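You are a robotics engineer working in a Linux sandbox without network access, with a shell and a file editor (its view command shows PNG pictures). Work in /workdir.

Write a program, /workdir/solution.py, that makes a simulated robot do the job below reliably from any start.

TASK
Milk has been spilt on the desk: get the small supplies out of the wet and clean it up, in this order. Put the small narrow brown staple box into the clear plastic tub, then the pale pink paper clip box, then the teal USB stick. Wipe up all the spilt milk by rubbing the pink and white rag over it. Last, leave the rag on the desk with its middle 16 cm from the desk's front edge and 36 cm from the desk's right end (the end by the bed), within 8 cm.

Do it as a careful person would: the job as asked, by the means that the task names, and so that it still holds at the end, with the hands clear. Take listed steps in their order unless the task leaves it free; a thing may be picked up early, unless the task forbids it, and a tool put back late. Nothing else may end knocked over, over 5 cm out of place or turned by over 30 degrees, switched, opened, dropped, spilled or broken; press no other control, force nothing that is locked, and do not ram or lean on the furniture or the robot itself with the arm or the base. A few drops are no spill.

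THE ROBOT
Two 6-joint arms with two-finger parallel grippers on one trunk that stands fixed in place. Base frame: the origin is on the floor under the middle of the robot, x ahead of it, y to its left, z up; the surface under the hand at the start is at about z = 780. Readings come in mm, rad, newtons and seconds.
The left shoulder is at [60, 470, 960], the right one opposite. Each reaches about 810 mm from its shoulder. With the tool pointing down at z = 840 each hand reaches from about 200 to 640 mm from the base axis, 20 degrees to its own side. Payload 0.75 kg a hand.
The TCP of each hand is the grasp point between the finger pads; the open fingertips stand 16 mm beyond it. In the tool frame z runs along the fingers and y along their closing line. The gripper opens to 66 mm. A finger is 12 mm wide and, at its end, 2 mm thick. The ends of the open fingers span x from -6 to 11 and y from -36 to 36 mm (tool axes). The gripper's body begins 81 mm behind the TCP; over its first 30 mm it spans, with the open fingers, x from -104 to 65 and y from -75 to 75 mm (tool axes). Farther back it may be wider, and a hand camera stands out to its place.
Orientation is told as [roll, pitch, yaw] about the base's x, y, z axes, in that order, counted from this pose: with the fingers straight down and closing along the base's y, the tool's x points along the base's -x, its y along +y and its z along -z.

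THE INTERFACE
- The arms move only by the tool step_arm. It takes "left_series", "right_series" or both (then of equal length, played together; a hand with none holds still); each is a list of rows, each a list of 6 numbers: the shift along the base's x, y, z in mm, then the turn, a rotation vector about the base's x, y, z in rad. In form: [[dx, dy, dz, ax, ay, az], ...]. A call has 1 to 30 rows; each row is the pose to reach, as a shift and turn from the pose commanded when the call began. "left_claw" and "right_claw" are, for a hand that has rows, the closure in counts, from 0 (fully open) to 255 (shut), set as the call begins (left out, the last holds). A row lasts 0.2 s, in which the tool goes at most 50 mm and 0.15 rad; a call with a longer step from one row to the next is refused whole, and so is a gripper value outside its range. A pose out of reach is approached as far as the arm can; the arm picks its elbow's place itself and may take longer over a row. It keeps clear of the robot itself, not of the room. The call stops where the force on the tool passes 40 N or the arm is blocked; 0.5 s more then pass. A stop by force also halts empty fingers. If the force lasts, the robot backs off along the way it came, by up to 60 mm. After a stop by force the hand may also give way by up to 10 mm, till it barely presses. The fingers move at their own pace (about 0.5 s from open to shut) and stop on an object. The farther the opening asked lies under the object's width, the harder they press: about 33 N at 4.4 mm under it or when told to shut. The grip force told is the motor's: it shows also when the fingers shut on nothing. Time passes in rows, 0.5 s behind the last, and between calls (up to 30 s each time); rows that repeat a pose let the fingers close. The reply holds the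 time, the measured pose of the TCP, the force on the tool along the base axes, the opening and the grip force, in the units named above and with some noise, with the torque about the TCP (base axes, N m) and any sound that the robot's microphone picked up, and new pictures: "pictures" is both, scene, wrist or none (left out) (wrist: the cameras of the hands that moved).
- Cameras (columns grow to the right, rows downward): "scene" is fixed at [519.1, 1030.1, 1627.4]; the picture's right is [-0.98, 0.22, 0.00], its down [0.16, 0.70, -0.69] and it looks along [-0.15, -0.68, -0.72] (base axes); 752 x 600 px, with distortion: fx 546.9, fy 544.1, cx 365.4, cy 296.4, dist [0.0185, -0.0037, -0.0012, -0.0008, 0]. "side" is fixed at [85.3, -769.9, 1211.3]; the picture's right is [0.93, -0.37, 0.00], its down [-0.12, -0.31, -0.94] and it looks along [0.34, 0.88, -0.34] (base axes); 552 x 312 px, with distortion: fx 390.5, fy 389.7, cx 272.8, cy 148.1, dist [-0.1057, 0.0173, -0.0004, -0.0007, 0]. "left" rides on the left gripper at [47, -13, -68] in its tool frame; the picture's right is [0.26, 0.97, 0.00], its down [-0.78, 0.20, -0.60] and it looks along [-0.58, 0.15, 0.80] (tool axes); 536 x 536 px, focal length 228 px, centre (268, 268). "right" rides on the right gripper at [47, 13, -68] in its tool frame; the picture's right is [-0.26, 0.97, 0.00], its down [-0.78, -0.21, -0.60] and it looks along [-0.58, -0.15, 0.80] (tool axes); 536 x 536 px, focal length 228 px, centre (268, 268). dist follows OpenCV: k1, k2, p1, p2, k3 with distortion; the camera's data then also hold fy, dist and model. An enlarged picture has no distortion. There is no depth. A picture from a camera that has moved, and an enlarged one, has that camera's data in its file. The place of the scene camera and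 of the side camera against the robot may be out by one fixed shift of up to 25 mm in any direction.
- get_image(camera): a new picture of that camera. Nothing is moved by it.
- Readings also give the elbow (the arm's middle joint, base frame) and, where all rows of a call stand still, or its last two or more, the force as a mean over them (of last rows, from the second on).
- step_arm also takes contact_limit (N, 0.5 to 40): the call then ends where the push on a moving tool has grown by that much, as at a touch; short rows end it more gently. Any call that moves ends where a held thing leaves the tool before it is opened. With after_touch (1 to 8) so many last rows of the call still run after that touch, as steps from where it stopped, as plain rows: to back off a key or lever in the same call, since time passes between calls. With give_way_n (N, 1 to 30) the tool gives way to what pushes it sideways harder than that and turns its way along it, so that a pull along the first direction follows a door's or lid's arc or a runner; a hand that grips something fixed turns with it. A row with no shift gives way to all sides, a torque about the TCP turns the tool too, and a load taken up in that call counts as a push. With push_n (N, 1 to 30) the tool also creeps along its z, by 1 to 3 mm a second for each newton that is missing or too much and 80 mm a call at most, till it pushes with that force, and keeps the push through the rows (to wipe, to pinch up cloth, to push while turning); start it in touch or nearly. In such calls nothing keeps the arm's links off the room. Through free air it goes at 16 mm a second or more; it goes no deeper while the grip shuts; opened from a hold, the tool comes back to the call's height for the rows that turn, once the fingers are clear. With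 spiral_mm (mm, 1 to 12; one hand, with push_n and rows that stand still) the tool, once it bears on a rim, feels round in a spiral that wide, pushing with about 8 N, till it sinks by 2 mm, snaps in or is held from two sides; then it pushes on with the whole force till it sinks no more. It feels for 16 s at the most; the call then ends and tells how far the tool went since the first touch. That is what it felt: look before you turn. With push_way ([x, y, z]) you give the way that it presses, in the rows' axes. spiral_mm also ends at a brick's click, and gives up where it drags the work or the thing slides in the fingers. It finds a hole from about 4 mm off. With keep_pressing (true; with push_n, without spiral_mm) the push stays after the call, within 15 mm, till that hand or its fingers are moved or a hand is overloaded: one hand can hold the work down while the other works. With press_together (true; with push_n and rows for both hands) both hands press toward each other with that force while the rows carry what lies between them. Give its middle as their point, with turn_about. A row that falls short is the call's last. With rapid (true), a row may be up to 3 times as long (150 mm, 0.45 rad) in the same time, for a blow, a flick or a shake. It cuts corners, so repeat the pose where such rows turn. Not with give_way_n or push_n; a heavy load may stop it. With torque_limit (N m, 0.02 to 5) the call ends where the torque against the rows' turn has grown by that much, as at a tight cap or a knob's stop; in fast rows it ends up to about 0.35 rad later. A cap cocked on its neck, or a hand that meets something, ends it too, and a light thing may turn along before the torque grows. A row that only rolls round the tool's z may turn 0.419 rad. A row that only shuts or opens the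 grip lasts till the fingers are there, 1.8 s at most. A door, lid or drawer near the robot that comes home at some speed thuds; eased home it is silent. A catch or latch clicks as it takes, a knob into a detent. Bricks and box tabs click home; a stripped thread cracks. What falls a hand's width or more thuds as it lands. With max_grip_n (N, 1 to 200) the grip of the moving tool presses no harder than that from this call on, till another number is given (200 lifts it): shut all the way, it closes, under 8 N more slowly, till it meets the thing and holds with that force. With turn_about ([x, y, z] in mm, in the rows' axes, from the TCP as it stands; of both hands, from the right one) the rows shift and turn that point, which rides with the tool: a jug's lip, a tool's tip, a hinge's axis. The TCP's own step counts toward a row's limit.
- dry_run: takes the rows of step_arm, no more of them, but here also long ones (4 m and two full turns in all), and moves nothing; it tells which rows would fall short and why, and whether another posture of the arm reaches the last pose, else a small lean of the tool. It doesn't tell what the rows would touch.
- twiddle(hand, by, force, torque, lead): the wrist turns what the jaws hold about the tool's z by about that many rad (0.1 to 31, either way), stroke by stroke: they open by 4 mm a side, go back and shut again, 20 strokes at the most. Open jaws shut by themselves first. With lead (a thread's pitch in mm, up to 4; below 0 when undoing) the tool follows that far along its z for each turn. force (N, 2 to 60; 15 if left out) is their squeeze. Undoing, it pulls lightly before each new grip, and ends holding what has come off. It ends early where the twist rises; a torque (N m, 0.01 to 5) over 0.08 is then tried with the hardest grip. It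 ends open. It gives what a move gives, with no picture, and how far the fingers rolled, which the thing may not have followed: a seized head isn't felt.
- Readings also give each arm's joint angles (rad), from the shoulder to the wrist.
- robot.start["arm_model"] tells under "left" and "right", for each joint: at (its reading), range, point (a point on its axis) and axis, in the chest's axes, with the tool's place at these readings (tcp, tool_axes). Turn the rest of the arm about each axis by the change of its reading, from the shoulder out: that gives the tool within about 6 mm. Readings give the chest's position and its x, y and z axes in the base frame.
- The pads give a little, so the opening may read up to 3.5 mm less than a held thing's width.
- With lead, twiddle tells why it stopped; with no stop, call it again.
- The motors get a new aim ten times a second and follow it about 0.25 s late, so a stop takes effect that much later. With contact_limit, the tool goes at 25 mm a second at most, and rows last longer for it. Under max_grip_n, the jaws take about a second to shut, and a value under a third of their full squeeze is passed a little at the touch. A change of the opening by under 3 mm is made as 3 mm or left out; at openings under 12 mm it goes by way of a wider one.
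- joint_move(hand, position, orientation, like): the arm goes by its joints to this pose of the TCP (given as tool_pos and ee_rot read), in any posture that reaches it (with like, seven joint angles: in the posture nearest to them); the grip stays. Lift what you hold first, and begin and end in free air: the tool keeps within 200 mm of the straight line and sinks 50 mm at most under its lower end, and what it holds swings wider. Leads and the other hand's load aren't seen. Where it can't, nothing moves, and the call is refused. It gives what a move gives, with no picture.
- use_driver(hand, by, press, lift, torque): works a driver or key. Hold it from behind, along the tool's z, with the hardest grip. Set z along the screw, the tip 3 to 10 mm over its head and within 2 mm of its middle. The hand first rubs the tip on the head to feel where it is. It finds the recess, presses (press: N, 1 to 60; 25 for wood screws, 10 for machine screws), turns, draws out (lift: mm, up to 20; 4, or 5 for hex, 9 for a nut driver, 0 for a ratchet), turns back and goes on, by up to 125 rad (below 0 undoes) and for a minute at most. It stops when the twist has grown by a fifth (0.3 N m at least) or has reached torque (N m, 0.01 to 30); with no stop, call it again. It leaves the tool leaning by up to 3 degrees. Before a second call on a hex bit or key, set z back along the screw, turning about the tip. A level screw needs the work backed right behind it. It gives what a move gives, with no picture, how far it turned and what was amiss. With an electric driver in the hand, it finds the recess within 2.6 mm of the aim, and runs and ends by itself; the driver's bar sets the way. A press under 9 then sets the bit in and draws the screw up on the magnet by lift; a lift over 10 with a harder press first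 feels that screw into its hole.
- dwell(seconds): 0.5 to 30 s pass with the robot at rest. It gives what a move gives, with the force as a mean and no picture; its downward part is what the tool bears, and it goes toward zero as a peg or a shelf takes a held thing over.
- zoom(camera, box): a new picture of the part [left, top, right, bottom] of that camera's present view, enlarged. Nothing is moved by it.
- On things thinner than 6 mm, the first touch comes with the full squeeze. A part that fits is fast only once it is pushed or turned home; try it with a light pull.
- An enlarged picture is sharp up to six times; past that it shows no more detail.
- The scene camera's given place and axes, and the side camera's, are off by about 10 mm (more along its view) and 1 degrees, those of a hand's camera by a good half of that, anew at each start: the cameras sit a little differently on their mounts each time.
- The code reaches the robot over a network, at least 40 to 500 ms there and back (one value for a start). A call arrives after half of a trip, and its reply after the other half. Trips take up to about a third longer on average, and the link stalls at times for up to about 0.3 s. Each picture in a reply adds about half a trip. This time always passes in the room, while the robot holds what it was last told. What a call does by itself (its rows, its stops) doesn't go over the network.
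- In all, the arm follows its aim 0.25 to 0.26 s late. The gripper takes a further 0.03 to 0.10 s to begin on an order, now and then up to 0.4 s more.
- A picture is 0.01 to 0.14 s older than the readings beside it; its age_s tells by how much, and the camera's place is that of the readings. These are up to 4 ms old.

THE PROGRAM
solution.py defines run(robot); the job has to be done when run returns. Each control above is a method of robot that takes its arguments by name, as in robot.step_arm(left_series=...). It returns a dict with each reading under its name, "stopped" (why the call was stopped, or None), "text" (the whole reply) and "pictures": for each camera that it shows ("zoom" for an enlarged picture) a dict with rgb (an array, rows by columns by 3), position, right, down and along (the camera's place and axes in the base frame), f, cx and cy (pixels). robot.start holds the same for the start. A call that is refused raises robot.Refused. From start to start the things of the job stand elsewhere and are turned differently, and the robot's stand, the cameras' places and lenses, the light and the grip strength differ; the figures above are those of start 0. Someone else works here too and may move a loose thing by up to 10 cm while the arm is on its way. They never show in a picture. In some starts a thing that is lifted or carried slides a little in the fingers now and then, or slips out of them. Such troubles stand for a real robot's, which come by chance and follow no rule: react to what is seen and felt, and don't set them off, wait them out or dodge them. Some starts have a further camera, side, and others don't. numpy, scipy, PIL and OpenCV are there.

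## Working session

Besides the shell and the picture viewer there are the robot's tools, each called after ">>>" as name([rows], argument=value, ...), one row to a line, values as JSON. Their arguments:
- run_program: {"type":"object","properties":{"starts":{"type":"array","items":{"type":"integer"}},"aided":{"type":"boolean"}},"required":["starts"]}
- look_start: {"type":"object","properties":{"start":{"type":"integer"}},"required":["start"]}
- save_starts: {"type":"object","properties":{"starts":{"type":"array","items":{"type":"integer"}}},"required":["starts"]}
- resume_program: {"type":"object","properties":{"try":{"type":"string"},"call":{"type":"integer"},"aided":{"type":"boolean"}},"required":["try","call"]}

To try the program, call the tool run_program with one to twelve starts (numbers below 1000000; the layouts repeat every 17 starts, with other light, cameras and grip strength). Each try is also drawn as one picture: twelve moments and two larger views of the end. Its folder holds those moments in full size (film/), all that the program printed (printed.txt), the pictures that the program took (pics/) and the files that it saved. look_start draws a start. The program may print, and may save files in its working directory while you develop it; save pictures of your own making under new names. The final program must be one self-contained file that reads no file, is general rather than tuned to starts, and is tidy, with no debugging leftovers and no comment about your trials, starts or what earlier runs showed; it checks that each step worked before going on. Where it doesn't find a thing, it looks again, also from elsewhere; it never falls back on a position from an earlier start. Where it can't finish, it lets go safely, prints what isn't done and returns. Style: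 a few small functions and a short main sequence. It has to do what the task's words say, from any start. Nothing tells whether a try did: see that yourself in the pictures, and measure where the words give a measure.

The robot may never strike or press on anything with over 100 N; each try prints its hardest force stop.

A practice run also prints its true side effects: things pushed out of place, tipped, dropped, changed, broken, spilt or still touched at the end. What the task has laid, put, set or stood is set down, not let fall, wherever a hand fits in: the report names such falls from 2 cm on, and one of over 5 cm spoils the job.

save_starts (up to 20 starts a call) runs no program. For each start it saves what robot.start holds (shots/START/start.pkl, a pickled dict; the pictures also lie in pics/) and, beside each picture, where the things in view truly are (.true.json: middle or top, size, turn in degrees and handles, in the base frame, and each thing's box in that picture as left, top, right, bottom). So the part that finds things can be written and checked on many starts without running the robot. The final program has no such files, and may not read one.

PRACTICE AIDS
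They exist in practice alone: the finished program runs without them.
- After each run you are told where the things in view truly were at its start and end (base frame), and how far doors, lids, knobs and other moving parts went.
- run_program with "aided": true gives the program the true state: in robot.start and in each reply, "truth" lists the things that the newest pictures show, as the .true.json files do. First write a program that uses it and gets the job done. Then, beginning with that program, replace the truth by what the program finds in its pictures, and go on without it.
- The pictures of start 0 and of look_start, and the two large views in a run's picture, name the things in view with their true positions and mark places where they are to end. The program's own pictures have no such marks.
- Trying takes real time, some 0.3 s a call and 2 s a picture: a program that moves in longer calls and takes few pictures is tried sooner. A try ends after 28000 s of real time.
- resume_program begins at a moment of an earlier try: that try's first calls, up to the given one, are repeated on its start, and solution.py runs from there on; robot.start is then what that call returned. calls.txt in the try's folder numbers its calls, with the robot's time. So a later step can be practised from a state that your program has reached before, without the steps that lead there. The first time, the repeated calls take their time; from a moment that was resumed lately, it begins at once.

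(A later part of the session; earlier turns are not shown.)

View /workdir/view/scene_a.png

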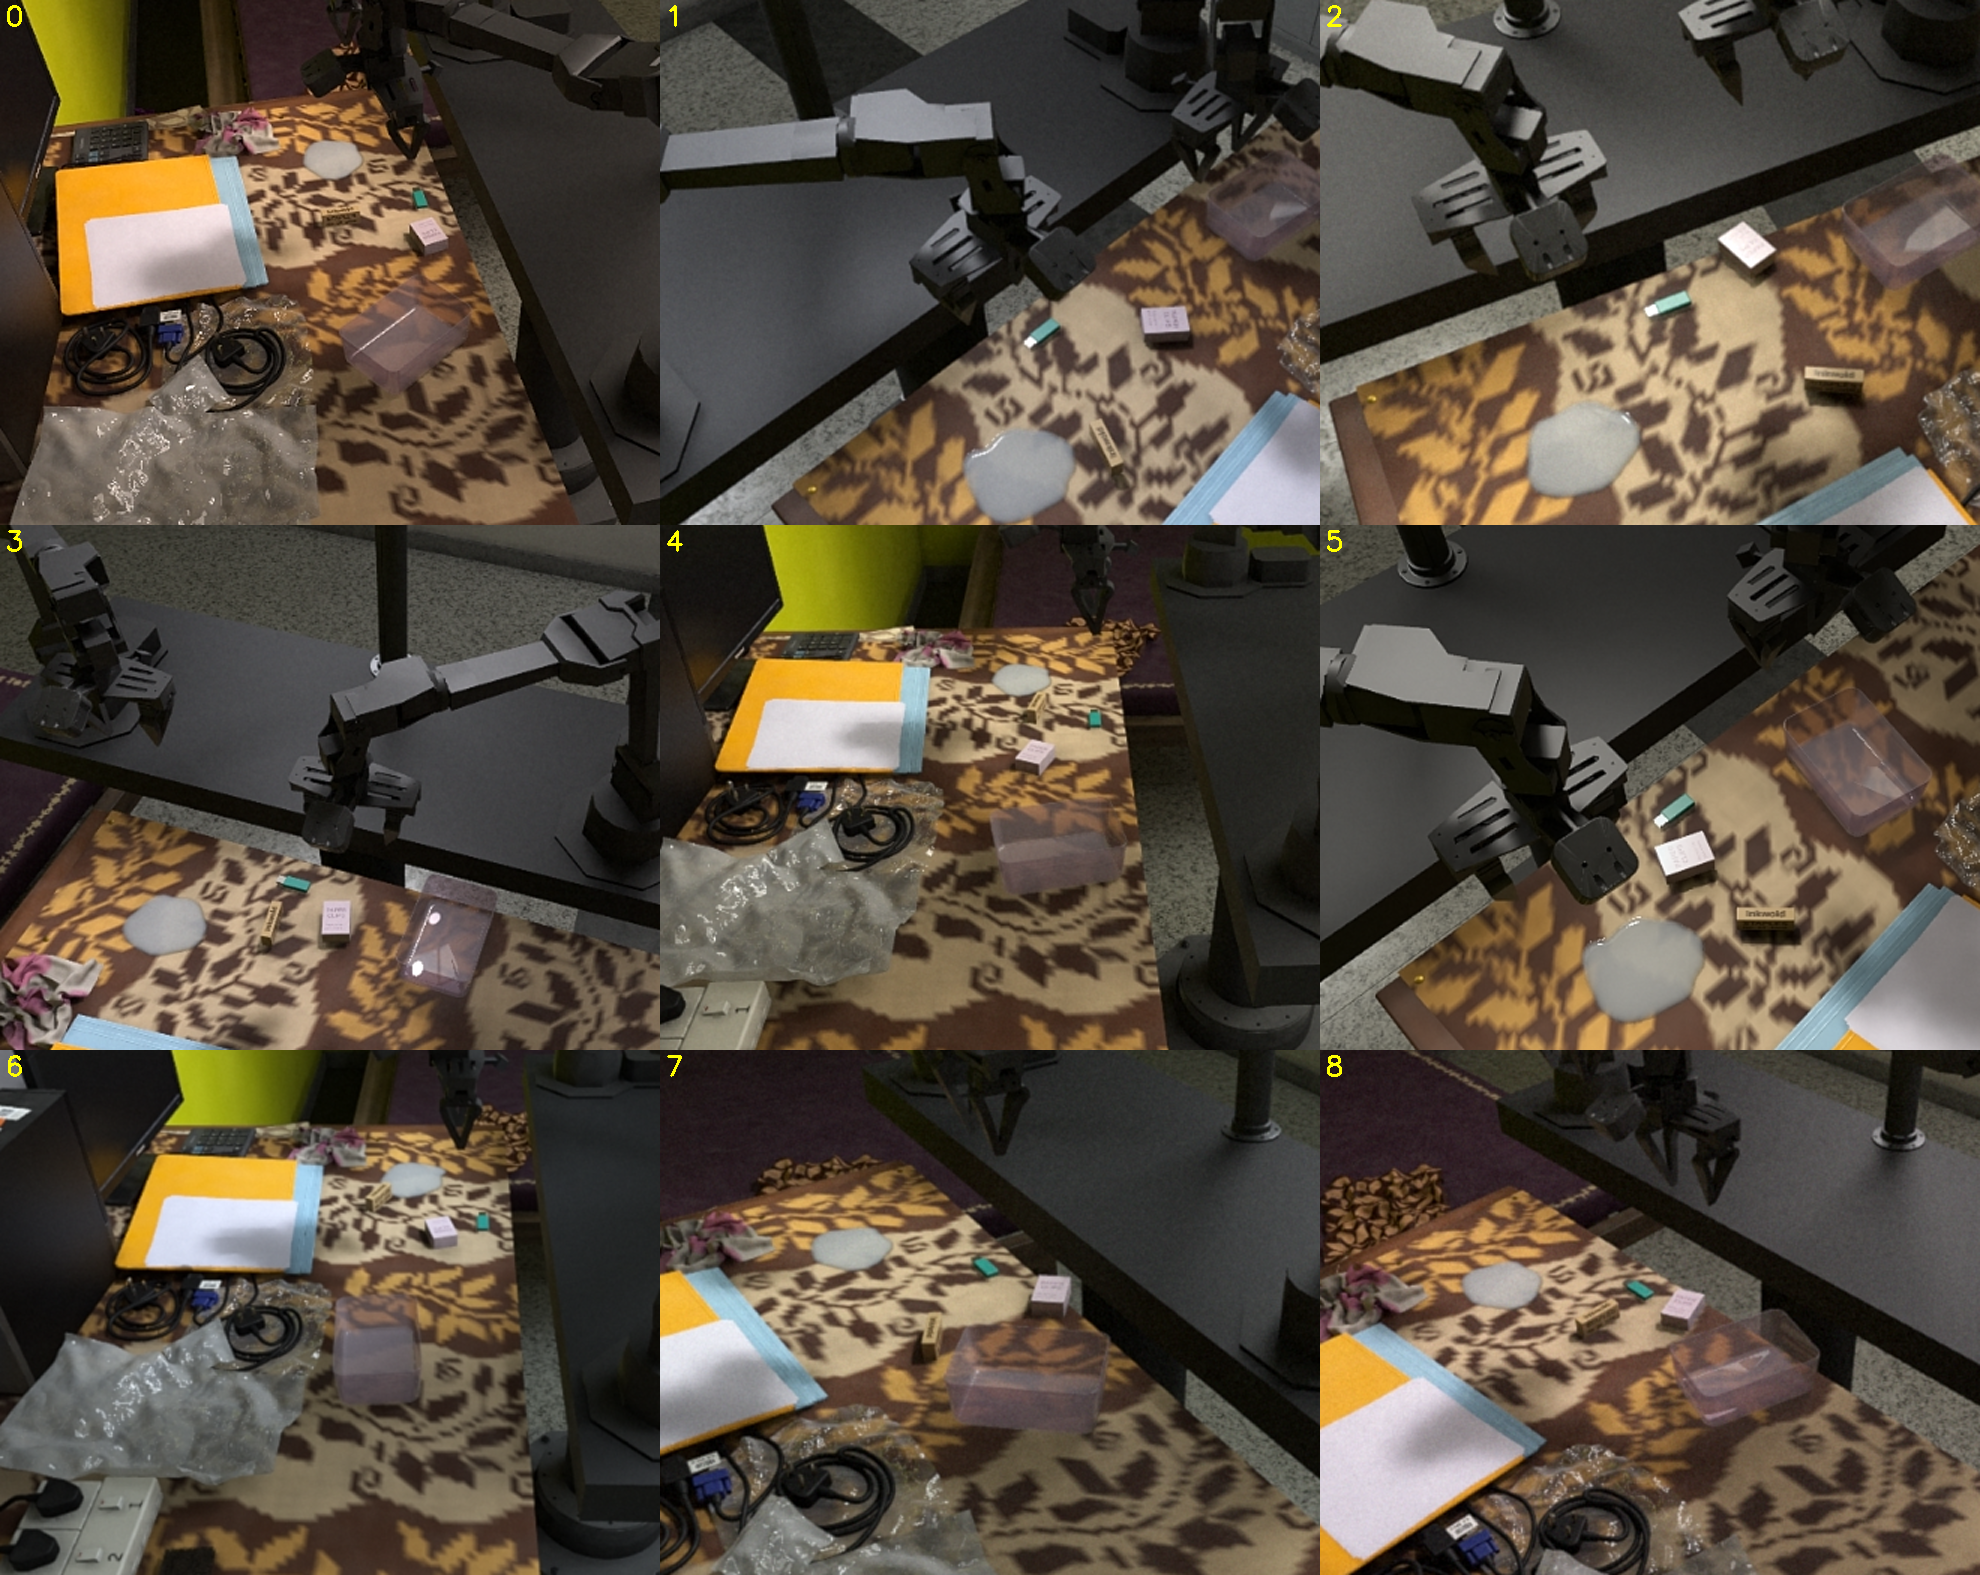

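View /workdir/view/scene_b.png

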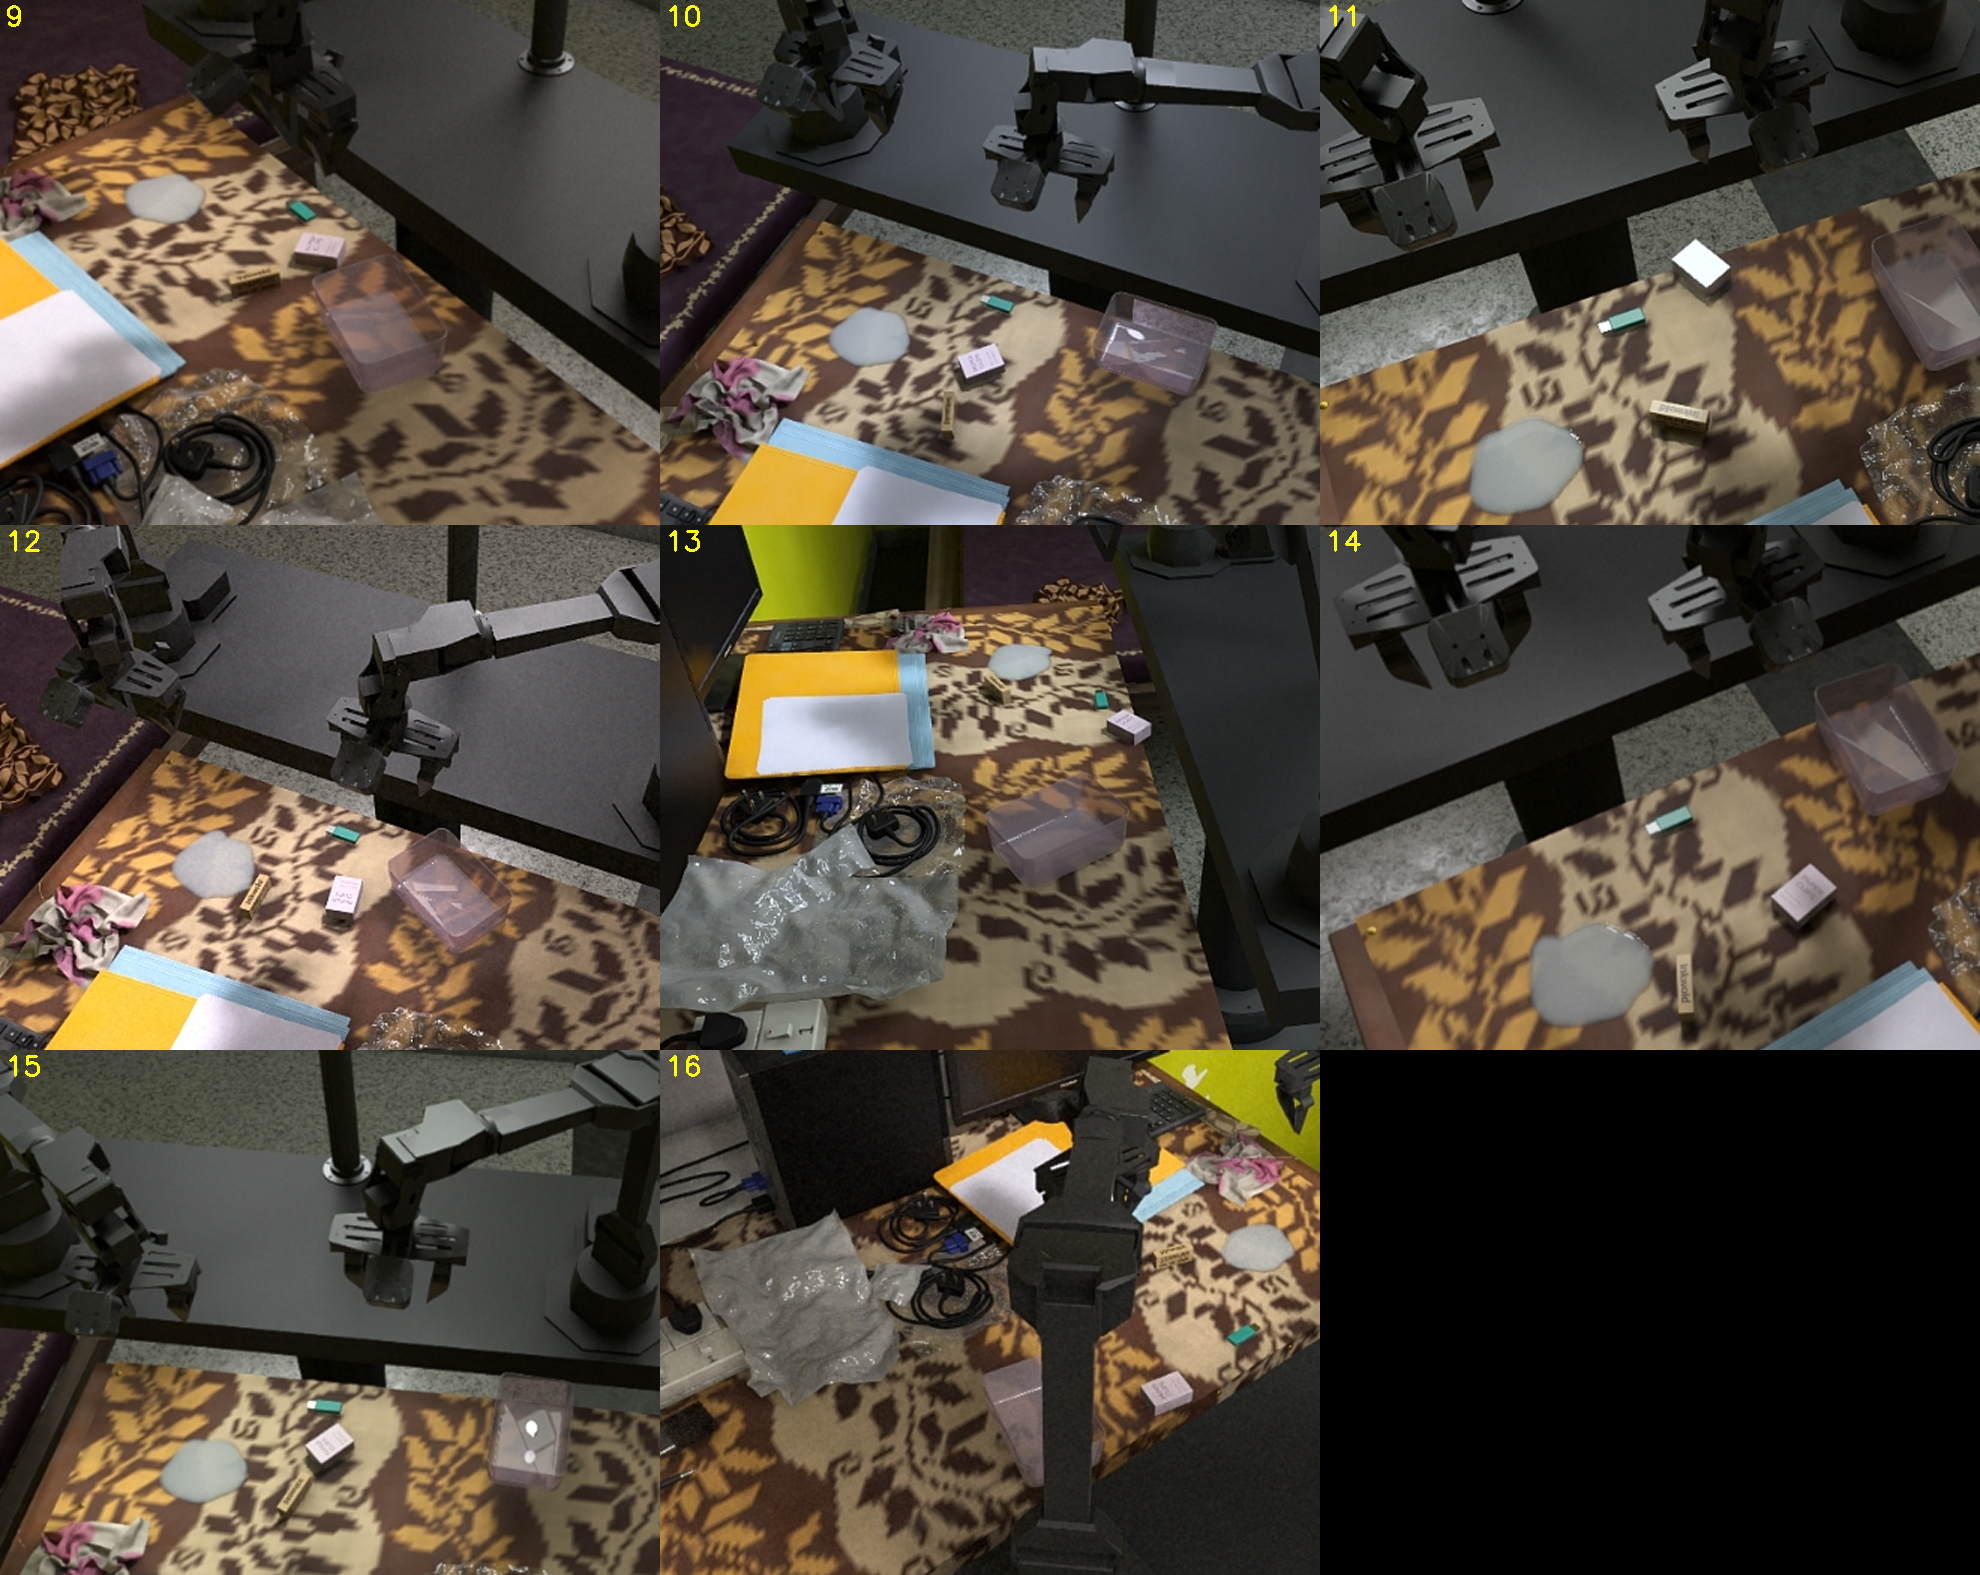

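```bash
cd /workdir; python3 -c "
import json,pickle,glob
for i in range(17):
    d=pickle.load(open(f'shots/{i}/start.pkl','rb'))
    T={}
    for f in glob.glob(f'shots/{i}/pics/*.true.json'):
        for t in json.load(open(f))['things']: T[t['name']]=t
    print('==',i,d['left_tool_pos'],d['right_tool_pos'],d['chest position'],list(d['pictures']), d['pictures']['scene']['position'],d['pictures']['scene']['f'], d['pictures']['left']['f'])
    for n in ('staple box','paper clip box','usb stick','clear tub','pink rag','front desk strip','lower blue folder'):
        t=T.get(n)
        if t: print('  ',n,{k:v for k,v in t.items() if k not in('name','box','own_corners')})
    print('  ',[n for n in T if n not in ('staple box','paper clip box','usb stick','clear tub','pink rag','front desk strip')]) if i<2 else 0
"
```

```text
== 0 [335.0, 112.5, 1025.1] [362.0, -208.8, 1026.8] [-0.1, -0.0, 959.9] ['scene', 'right', 'left', 'side'] [ 519.1 1030.1 1627.4] 546.9 227.6
   staple box {'centre': [412.0, -21.0, 793.0], 'size': [62.0, 15.0, 26.0], 'yaw': 179.0, 'tilt': 0, 'foot_top_z': [780.0, 806.0]}
   paper clip box {'centre': [284.0, 57.0, 791.0], 'size': [40.0, 58.0, 22.0], 'yaw': 12.0, 'tilt': 0, 'foot_top_z': [780.0, 802.0]}
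   usb stick {'centre': [275.0, -51.0, 784.0], 'size': [8.0, 18.0, 52.0], 'yaw': -90.0, 'tilt': 90, 'foot_top_z': [780.0, 788.0]}
   clear tub {'centre': [365.0, 274.0, 810.0], 'size': [110.0, 160.0, 60.0], 'yaw': -57.0, 'tilt': 0, 'foot_top_z': [780.0, 840.0]}
   pink rag {'centre': [569.0, -317.0, 788.0], 'corners': [[646.0, -392.0, 785.0], [647.0, -240.0, 781.0], [487.0, -251.0, 781.0], [523.0, -383.0, 793.0]], 'top_z': 808.0, 'lies_open': 0.46}
   front desk strip {'top': [355.0, 235.0, 780.0], 'size': [1100.0, 240.0], 'yaw': -90.0}
   lower blue folder {'centre': [673.0, -63.0, 794.0], 'size': [338.0, 240.0, 1.0], 'yaw': -86.0, 'tilt': 6, 'foot_top_z': [780.0, 807.0]}
   ['near power lead', 'crumpled plastic bag', 'near lead plug', 'video lead', 'lower blue folder cover', 'lower blue folder', 'upper blue folder cover', 'upper blue folder', 'near lead connector', 'top paper sheet']
== 1 [367.9, 199.3, 1026.1] [336.2, -111.1, 1025.3] [0.0, -0.0, 960.1] ['scene', 'right', 'left', 'side'] [ 754.5 -377.1 1652.1] 557.7 227.6
   staple box {'centre': [452.0, -63.0, 793.0], 'size': [62.0, 15.0, 26.0], 'yaw': 159.0, 'tilt': 0, 'foot_top_z': [780.0, 806.0]}
   paper clip box {'centre': [380.0, 120.0, 791.0], 'size': [40.0, 58.0, 22.0], 'yaw': -41.0, 'tilt': 0, 'foot_top_z': [780.0, 802.0]}
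   usb stick {'centre': [275.0, -1.0, 784.0], 'size': [8.0, 18.0, 52.0], 'yaw': -90.0, 'tilt': 90, 'foot_top_z': [780.0, 788.0]}
   clear tub {'centre': [351.0, 370.0, 810.0], 'size': [110.0, 160.0, 60.0], 'yaw': -6.0, 'tilt': 0, 'foot_top_z': [780.0, 840.0]}
   pink rag {'centre': [569.0, -267.0, 788.0], 'corners': [[646.0, -342.0, 785.0], [647.0, -190.0, 781.0], [487.0, -201.0, 781.0], [523.0, -333.0, 793.0]], 'top_z': 808.0, 'lies_open': 0.46}
   front desk strip {'top': [355.0, 285.0, 780.0], 'size': [1100.0, 240.0], 'yaw': -90.0}
   ['near power lead', 'crumpled plastic bag', 'near lead plug', 'video lead', 'near lead connector', 'near video lead plug', 'small bubble wrap scrap', 'top paper sheet', 'bottom paper sheet', 'middle paper sheet']
== 2 [261.5, 125.8, 1072.3] [327.8, -133.4, 1025.6] [0.1, -0.1, 960.0] ['scene', 'right', 'left', 'side'] [ 899.4 -169.1 1700.8] 656.1 227.6
   staple box {'centre': [447.0, 120.0, 793.0], 'size': [62.0, 15.0, 26.0], 'yaw': 60.0, 'tilt': 0, 'foot_top_z': [780.0, 806.0]}
   paper clip box {'centre': [246.0, 112.0, 791.0], 'size': [40.0, 58.0, 22.0], 'yaw': -73.0, 'tilt': 0, 'foot_top_z': [780.0, 802.0]}
   usb stick {'centre': [275.0, -1.0, 784.0], 'size': [8.0, 18.0, 52.0], 'yaw': -90.0, 'tilt': 90, 'foot_top_z': [780.0, 788.0]}
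   clear tub {'centre': [310.0, 304.0, 810.0], 'size': [110.0, 160.0, 60.0], 'yaw': -172.0, 'tilt': 0, 'foot_top_z': [780.0, 840.0]}
   pink rag {'centre': [569.0, -267.0, 788.0], 'corners': [[646.0, -342.0, 785.0], [647.0, -190.0, 781.0], [487.0, -201.0, 781.0], [523.0, -333.0, 793.0]], 'top_z': 808.0, 'lies_open': 0.46}
   front desk strip {'top': [355.0, 285.0, 780.0], 'size': [1100.0, 240.0], 'yaw': -90.0}
   lower blue folder {'centre': [673.0, -13.0, 794.0], 'size': [338.0, 240.0, 1.0], 'yaw': -86.0, 'tilt': 6, 'foot_top_z': [780.0, 807.0]}
== 3 [326.3, 138.2, 1025.9] [309.9, -172.2, 1086.2] [0.0, -0.1, 960.2] ['scene', 'right', 'left', 'side'] [ 920.3  380.1 1809.2] 540.5 227.6
   staple box {'centre': [357.0, 2.0, 793.0], 'size': [62.0, 15.0, 26.0], 'yaw': -171.0, 'tilt': 0, 'foot_top_z': [780.0, 806.0]}
   paper clip box {'centre': [323.0, 90.0, 791.0], 'size': [40.0, 58.0, 22.0], 'yaw': 109.0, 'tilt': 0, 'foot_top_z': [780.0, 802.0]}
   usb stick {'centre': [275.0, -1.0, 784.0], 'size': [8.0, 18.0, 52.0], 'yaw': -90.0, 'tilt': 90, 'foot_top_z': [780.0, 788.0]}
   clear tub {'centre': [309.0, 257.0, 810.0], 'size': [110.0, 160.0, 60.0], 'yaw': 89.0, 'tilt': 0, 'foot_top_z': [780.0, 840.0]}
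   pink rag {'centre': [569.0, -267.0, 788.0], 'corners': [[646.0, -342.0, 785.0], [647.0, -190.0, 781.0], [487.0, -201.0, 781.0], [523.0, -333.0, 793.0]], 'top_z': 808.0, 'lies_open': 0.46}
   front desk strip {'top': [355.0, 285.0, 780.0], 'size': [1100.0, 240.0], 'yaw': -90.0}
== 4 [328.8, 131.3, 1025.6] [265.6, -116.2, 1077.7] [0.1, 0.0, 959.9] ['scene', 'right', 'left', 'side'] [ 365.9 1193.8 1463.7] 552.6 227.6
   staple box {'centre': [420.0, -24.0, 793.0], 'size': [62.0, 15.0, 26.0], 'yaw': 75.0, 'tilt': 0, 'foot_top_z': [780.0, 806.0]}
   paper clip box {'centre': [420.0, 126.0, 791.0], 'size': [40.0, 58.0, 22.0], 'yaw': 155.0, 'tilt': 0, 'foot_top_z': [780.0, 802.0]}
   usb stick {'centre': [325.0, -1.0, 784.0], 'size': [8.0, 18.0, 52.0], 'yaw': -90.0, 'tilt': 90, 'foot_top_z': [780.0, 788.0]}
   clear tub {'centre': [387.0, 366.0, 810.0], 'size': [110.0, 160.0, 60.0], 'yaw': 101.0, 'tilt': 0, 'foot_top_z': [780.0, 840.0]}
   pink rag {'centre': [619.0, -267.0, 788.0], 'corners': [[696.0, -342.0, 785.0], [697.0, -190.0, 781.0], [537.0, -201.0, 781.0], [573.0, -333.0, 793.0]], 'top_z': 808.0, 'lies_open': 0.46}
   front desk strip {'top': [405.0, 285.0, 780.0], 'size': [1100.0, 240.0], 'yaw': -90.0}
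== 5 [331.5, 124.1, 1025.7] [366.8, -200.7, 1026.4] [-0.1, -0.0, 960.2] ['scene', 'right', 'left', 'side'] [ 756.9 -320.7 1705.2] 610.0 227.6
   staple box {'centre': [452.0, -22.0, 793.0], 'size': [62.0, 15.0, 26.0], 'yaw': 46.0, 'tilt': 0, 'foot_top_z': [780.0, 806.0]}
   paper clip box {'centre': [334.0, -35.0, 791.0], 'size': [40.0, 58.0, 22.0], 'yaw': 159.0, 'tilt': 0, 'foot_top_z': [780.0, 802.0]}
   usb stick {'centre': [275.0, -1.0, 784.0], 'size': [8.0, 18.0, 52.0], 'yaw': -90.0, 'tilt': 90, 'foot_top_z': [780.0, 788.0]}
   clear tub {'centre': [382.0, 189.0, 810.0], 'size': [110.0, 160.0, 60.0], 'yaw': -101.0, 'tilt': 0, 'foot_top_z': [780.0, 840.0]}
   pink rag {'centre': [569.0, -267.0, 788.0], 'corners': [[646.0, -342.0, 785.0], [647.0, -190.0, 781.0], [487.0, -201.0, 781.0], [523.0, -333.0, 793.0]], 'top_z': 808.0, 'lies_open': 0.46}
   lower blue folder {'centre': [673.0, -13.0, 794.0], 'size': [338.0, 240.0, 1.0], 'yaw': -86.0, 'tilt': 6, 'foot_top_z': [780.0, 807.0]}
== 6 [317.7, 157.5, 1025.6] [264.0, -119.9, 1082.7] [0.0, 0.1, 960.0] ['scene', 'right', 'left', 'side'] [ 307.6 1180.9 1505.9] 540.6 227.6
   staple box {'centre': [453.0, -65.0, 793.0], 'size': [62.0, 15.0, 26.0], 'yaw': -117.0, 'tilt': 0, 'foot_top_z': [780.0, 806.0]}
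   paper clip box {'centre': [343.0, 45.0, 791.0], 'size': [40.0, 58.0, 22.0], 'yaw': 17.0, 'tilt': 0, 'foot_top_z': [780.0, 802.0]}
   usb stick {'centre': [275.0, -1.0, 784.0], 'size': [8.0, 18.0, 52.0], 'yaw': -90.0, 'tilt': 90, 'foot_top_z': [780.0, 788.0]}
   clear tub {'centre': [418.0, 359.0, 810.0], 'size': [110.0, 160.0, 60.0], 'yaw': 5.0, 'tilt': 0, 'foot_top_z': [780.0, 840.0]}
   pink rag {'centre': [569.0, -267.0, 788.0], 'corners': [[646.0, -342.0, 785.0], [647.0, -190.0, 781.0], [487.0, -201.0, 781.0], [523.0, -333.0, 793.0]], 'top_z': 808.0, 'lies_open': 0.46}
   front desk strip {'top': [355.0, 285.0, 780.0], 'size': [1100.0, 240.0], 'yaw': -90.0}
== 7 [346.3, 235.4, 1059.2] [286.9, -44.5, 1059.0] [-0.1, 0.1, 959.9] ['scene', 'right', 'left', 'side'] [ 755.1 1091.  1454.4] 667.1 227.6
   staple box {'centre': [403.0, 170.0, 793.0], 'size': [62.0, 15.0, 26.0], 'yaw': 58.0, 'tilt': 0, 'foot_top_z': [780.0, 806.0]}
   paper clip box {'centre': [243.0, 169.0, 791.0], 'size': [40.0, 58.0, 22.0], 'yaw': 140.0, 'tilt': 0, 'foot_top_z': [780.0, 802.0]}
   usb stick {'centre': [275.0, 49.0, 784.0], 'size': [8.0, 18.0, 52.0], 'yaw': -90.0, 'tilt': 90, 'foot_top_z': [780.0, 788.0]}
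   clear tub {'centre': [359.0, 324.0, 810.0], 'size': [110.0, 160.0, 60.0], 'yaw': 49.0, 'tilt': 0, 'foot_top_z': [780.0, 840.0]}
   pink rag {'centre': [569.0, -217.0, 788.0], 'corners': [[646.0, -292.0, 785.0], [647.0, -140.0, 781.0], [487.0, -151.0, 781.0], [523.0, -283.0, 793.0]], 'top_z': 808.0, 'lies_open': 0.46}
   front desk strip {'top': [355.0, 335.0, 780.0], 'size': [1100.0, 240.0], 'yaw': -90.0}
== 8 [343.2, 90.4, 1025.6] [317.9, -155.9, 1082.6] [0.2, -0.1, 959.9] ['scene', 'right', 'left', 'side'] [ 978.4  818.7 1581.4] 614.8 227.6
   staple box {'centre': [412.0, -30.0, 793.0], 'size': [62.0, 15.0, 26.0], 'yaw': 179.0, 'tilt': 0, 'foot_top_z': [780.0, 806.0]}
   paper clip box {'centre': [318.0, 37.0, 791.0], 'size': [40.0, 58.0, 22.0], 'yaw': 114.0, 'tilt': 0, 'foot_top_z': [780.0, 802.0]}
   usb stick {'centre': [325.0, -51.0, 784.0], 'size': [8.0, 18.0, 52.0], 'yaw': -90.0, 'tilt': 90, 'foot_top_z': [780.0, 788.0]}
   clear tub {'centre': [360.0, 196.0, 810.0], 'size': [110.0, 160.0, 60.0], 'yaw': -108.0, 'tilt': 0, 'foot_top_z': [780.0, 840.0]}
   pink rag {'centre': [619.0, -317.0, 788.0], 'corners': [[696.0, -392.0, 785.0], [697.0, -240.0, 781.0], [537.0, -251.0, 781.0], [573.0, -383.0, 793.0]], 'top_z': 808.0, 'lies_open': 0.46}
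   front desk strip {'top': [405.0, 235.0, 780.0], 'size': [1100.0, 240.0], 'yaw': -90.0}
== 9 [374.3, 187.4, 1026.0] [264.1, -119.8, 1076.9] [-0.0, -0.0, 960.0] ['scene', 'right', 'left', 'side'] [ 858.4  888.4 1600.2] 634.3 227.6
   staple box {'centre': [409.0, 92.0, 793.0], 'size': [62.0, 15.0, 26.0], 'yaw': 161.0, 'tilt': 0, 'foot_top_z': [780.0, 806.0]}
   paper clip box {'centre': [310.0, 95.0, 791.0], 'size': [40.0, 58.0, 22.0], 'yaw': -143.0, 'tilt': 0, 'foot_top_z': [780.0, 802.0]}
   usb stick {'centre': [275.0, -1.0, 784.0], 'size': [8.0, 18.0, 52.0], 'yaw': -90.0, 'tilt': 90, 'foot_top_z': [780.0, 788.0]}
   clear tub {'centre': [349.0, 266.0, 810.0], 'size': [110.0, 160.0, 60.0], 'yaw': 165.0, 'tilt': 0, 'foot_top_z': [780.0, 840.0]}
   pink rag {'centre': [569.0, -267.0, 788.0], 'corners': [[646.0, -342.0, 785.0], [647.0, -190.0, 781.0], [487.0, -201.0, 781.0], [523.0, -333.0, 793.0]], 'top_z': 808.0, 'lies_open': 0.46}
   front desk strip {'top': [355.0, 285.0, 780.0], 'size': [1100.0, 240.0], 'yaw': -90.0}
== 10 [283.9, 61.0, 1060.0] [292.6, -200.1, 1120.3] [0.1, -0.1, 960.0] ['scene', 'right', 'left', 'side'] [ 908.4  380.6 1819.2] 549.5 227.6
   staple box {'centre': [480.0, -25.0, 793.0], 'size': [62.0, 15.0, 26.0], 'yaw': 24.0, 'tilt': 0, 'foot_top_z': [780.0, 806.0]}
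   paper clip box {'centre': [387.0, -21.0, 791.0], 'size': [40.0, 58.0, 22.0], 'yaw': -134.0, 'tilt': 0, 'foot_top_z': [780.0, 802.0]}
   usb stick {'centre': [275.0, -51.0, 784.0], 'size': [8.0, 18.0, 52.0], 'yaw': -90.0, 'tilt': 90, 'foot_top_z': [780.0, 788.0]}
   clear tub {'centre': [273.0, 205.0, 810.0], 'size': [110.0, 160.0, 60.0], 'yaw': 1.0, 'tilt': 0, 'foot_top_z': [780.0, 840.0]}
   pink rag {'centre': [569.0, -317.0, 788.0], 'corners': [[646.0, -392.0, 785.0], [647.0, -240.0, 781.0], [487.0, -251.0, 781.0], [523.0, -383.0, 793.0]], 'top_z': 808.0, 'lies_open': 0.46}
   front desk strip {'top': [355.0, 235.0, 780.0], 'size': [1100.0, 240.0], 'yaw': -90.0}
== 11 [325.3, 139.3, 1025.5] [323.7, -144.4, 1054.8] [0.3, 0.0, 959.8] ['scene', 'right', 'left', 'side'] [ 931.8  -96.8 1756.2] 651.3 227.6
   staple box {'centre': [466.0, 18.0, 793.0], 'size': [62.0, 15.0, 26.0], 'yaw': -125.0, 'tilt': 0, 'foot_top_z': [780.0, 806.0]}
   paper clip box {'centre': [295.0, 108.0, 791.0], 'size': [40.0, 58.0, 22.0], 'yaw': 114.0, 'tilt': 0, 'foot_top_z': [780.0, 802.0]}
   usb stick {'centre': [325.0, -1.0, 784.0], 'size': [8.0, 18.0, 52.0], 'yaw': -90.0, 'tilt': 90, 'foot_top_z': [780.0, 788.0]}
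   clear tub {'centre': [443.0, 341.0, 810.0], 'size': [110.0, 160.0, 60.0], 'yaw': -90.0, 'tilt': 0, 'foot_top_z': [780.0, 840.0]}
   pink rag {'centre': [619.0, -267.0, 788.0], 'corners': [[696.0, -342.0, 785.0], [697.0, -190.0, 781.0], [537.0, -201.0, 781.0], [573.0, -333.0, 793.0]], 'top_z': 808.0, 'lies_open': 0.46}
   front desk strip {'top': [405.0, 285.0, 780.0], 'size': [1100.0, 240.0], 'yaw': -90.0}
== 12 [331.0, 126.9, 1025.3] [360.8, -211.6, 1027.0] [-0.0, -0.0, 959.9] ['scene', 'right', 'left', 'side'] [ 917.9  451.9 1808.4] 548.7 227.6
   staple box {'centre': [431.0, -60.0, 793.0], 'size': [62.0, 15.0, 26.0], 'yaw': -177.0, 'tilt': 0, 'foot_top_z': [780.0, 806.0]}
   paper clip box {'centre': [382.0, 58.0, 791.0], 'size': [40.0, 58.0, 22.0], 'yaw': -77.0, 'tilt': 0, 'foot_top_z': [780.0, 802.0]}
   usb stick {'centre': [275.0, -1.0, 784.0], 'size': [8.0, 18.0, 52.0], 'yaw': -90.0, 'tilt': 90, 'foot_top_z': [780.0, 788.0]}
   clear tub {'centre': [325.0, 196.0, 810.0], 'size': [110.0, 160.0, 60.0], 'yaw': -28.0, 'tilt': 0, 'foot_top_z': [780.0, 840.0]}
   pink rag {'centre': [569.0, -267.0, 788.0], 'corners': [[646.0, -342.0, 785.0], [647.0, -190.0, 781.0], [487.0, -201.0, 781.0], [523.0, -333.0, 793.0]], 'top_z': 808.0, 'lies_open': 0.46}
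   front desk strip {'top': [355.0, 285.0, 780.0], 'size': [1100.0, 240.0], 'yaw': -90.0}
   lower blue folder {'centre': [673.0, -13.0, 794.0], 'size': [338.0, 240.0, 1.0], 'yaw': -86.0, 'tilt': 6, 'foot_top_z': [780.0, 807.0]}
== 13 [285.6, 53.0, 1092.1] [317.6, -156.0, 1088.0] [-0.0, -0.1, 960.0] ['scene', 'right', 'left', 'side'] [ 413.6 1121.2 1530. ] 554.3 227.6
   staple box {'centre': [442.0, -91.0, 793.0], 'size': [62.0, 15.0, 26.0], 'yaw': 117.0, 'tilt': 0, 'foot_top_z': [780.0, 806.0]}
   paper clip box {'centre': [244.0, 47.0, 791.0], 'size': [40.0, 58.0, 22.0], 'yaw': -140.0, 'tilt': 0, 'foot_top_z': [780.0, 802.0]}
   usb stick {'centre': [275.0, -51.0, 784.0], 'size': [8.0, 18.0, 52.0], 'yaw': -90.0, 'tilt': 90, 'foot_top_z': [780.0, 788.0]}
   clear tub {'centre': [376.0, 297.0, 810.0], 'size': [110.0, 160.0, 60.0], 'yaw': -63.0, 'tilt': 0, 'foot_top_z': [780.0, 840.0]}
   pink rag {'centre': [569.0, -317.0, 788.0], 'corners': [[646.0, -392.0, 785.0], [647.0, -240.0, 781.0], [487.0, -251.0, 781.0], [523.0, -383.0, 793.0]], 'top_z': 808.0, 'lies_open': 0.46}
   front desk strip {'top': [355.0, 235.0, 780.0], 'size': [1100.0, 240.0], 'yaw': -90.0}
== 14 [326.9, 134.8, 1025.7] [275.2, -91.5, 1085.4] [-0.0, 0.0, 960.1] ['scene', 'right', 'left', 'side'] [ 905.  -131.8 1728.5] 668.3 227.6
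   staple box {'centre': [516.0, -22.0, 793.0], 'size': [62.0, 15.0, 26.0], 'yaw': -23.0, 'tilt': 0, 'foot_top_z': [780.0, 806.0]}
   paper clip box {'centre': [480.0, 134.0, 791.0], 'size': [40.0, 58.0, 22.0], 'yaw': 15.0, 'tilt': 0, 'foot_top_z': [780.0, 802.0]}
   usb stick {'centre': [325.0, 49.0, 784.0], 'size': [8.0, 18.0, 52.0], 'yaw': -90.0, 'tilt': 90, 'foot_top_z': [780.0, 788.0]}
   clear tub {'centre': [355.0, 305.0, 810.0], 'size': [110.0, 160.0, 60.0], 'yaw': -95.0, 'tilt': 0, 'foot_top_z': [780.0, 840.0]}
   pink rag {'centre': [619.0, -217.0, 788.0], 'corners': [[696.0, -292.0, 785.0], [697.0, -140.0, 781.0], [537.0, -151.0, 781.0], [573.0, -283.0, 793.0]], 'top_z': 808.0, 'lies_open': 0.46}
   front desk strip {'top': [405.0, 335.0, 780.0], 'size': [1100.0, 240.0], 'yaw': -90.0}
== 15 [304.1, 182.0, 1093.2] [333.1, -120.5, 1047.3] [0.0, -0.1, 960.1] ['scene', 'right', 'left', 'side'] [ 932.4  300.9 1791.3] 541.5 227.6
   staple box {'centre': [431.0, 40.0, 793.0], 'size': [62.0, 15.0, 26.0], 'yaw': -20.0, 'tilt': 0, 'foot_top_z': [780.0, 806.0]}
   paper clip box {'centre': [347.0, 73.0, 791.0], 'size': [40.0, 58.0, 22.0], 'yaw': -133.0, 'tilt': 0, 'foot_top_z': [780.0, 802.0]}
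   usb stick {'centre': [275.0, 49.0, 784.0], 'size': [8.0, 18.0, 52.0], 'yaw': -90.0, 'tilt': 90, 'foot_top_z': [780.0, 788.0]}
   clear tub {'centre': [301.0, 358.0, 810.0], 'size': [110.0, 160.0, 60.0], 'yaw': -94.0, 'tilt': 0, 'foot_top_z': [780.0, 840.0]}
   pink rag {'centre': [569.0, -217.0, 788.0], 'corners': [[646.0, -292.0, 785.0], [647.0, -140.0, 781.0], [487.0, -151.0, 781.0], [523.0, -283.0, 793.0]], 'top_z': 808.0, 'lies_open': 0.46}
   front desk strip {'top': [355.0, 335.0, 780.0], 'size': [1100.0, 240.0], 'yaw': -90.0}
== 16 [366.0, 202.5, 1025.8] [372.0, -190.4, 1025.7] [0.1, 0.1, 960.0] ['scene', 'right', 'left', 'side'] [-273.1  729.5 1714.5] 602.2 227.6
   staple box {'centre': [456.0, -22.0, 793.0], 'size': [62.0, 15.0, 26.0], 'yaw': 74.0, 'tilt': 0, 'foot_top_z': [780.0, 806.0]}
   paper clip box {'centre': [255.0, 164.0, 791.0], 'size': [40.0, 58.0, 22.0], 'yaw': -10.0, 'tilt': 0, 'foot_top_z': [780.0, 802.0]}
   usb stick {'centre': [275.0, -1.0, 784.0], 'size': [8.0, 18.0, 52.0], 'yaw': -90.0, 'tilt': 90, 'foot_top_z': [780.0, 788.0]}
   clear tub {'centre': [306.0, 330.0, 810.0], 'size': [110.0, 160.0, 60.0], 'yaw': -102.0, 'tilt': 0, 'foot_top_z': [780.0, 840.0]}
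   pink rag {'centre': [569.0, -267.0, 788.0], 'corners': [[646.0, -342.0, 785.0], [647.0, -190.0, 781.0], [487.0, -201.0, 781.0], [523.0, -333.0, 793.0]], 'top_z': 808.0, 'lies_open': 0.46}
   front desk strip {'top': [355.0, 285.0, 780.0], 'size': [1100.0, 240.0], 'yaw': -90.0}
```

```bash
cd /workdir; python3 -c "
import cv2,numpy as np
for name,rng in (('a',range(0,6)),('b',range(6,12))):
    ims=[]
    for i in rng:
      for c in ('right','left'):
        im=cv2.imread(f'shots/{i}/pics/000_{c}.png')
        cv2.putText(im,str(i),(5,25),0,0.9,(0,255,255),2)
        ims.append(im)
    cv2.imwrite(f'view/wrist_{name}.png',np.vstack([np.hstack(ims[k*4:k*4+4]) for k in range(3)]))
ims=[cv2.imread(f'shots/{i}/pics/000_side.png') for i in range(16)]
print([i.shape for i in ims])
ims=[cv2.resize(i,(552,312)) for i in ims]
cv2.imwrite('view/side.png',np.vstack([np.hstack(ims[k*4:k*4+4]) for k in range(4)]))
"
```

```text
[(312, 552, 3), (312, 552, 3), (312, 552, 3), (312, 552, 3), (312, 552, 3), (312, 552, 3), (312, 552, 3), (312, 552, 3), (312, 552, 3), (312, 552, 3), (312, 552, 3), (312, 552, 3), (312, 552, 3), (312, 552, 3), (312, 552, 3), (312, 552, 3)]
```

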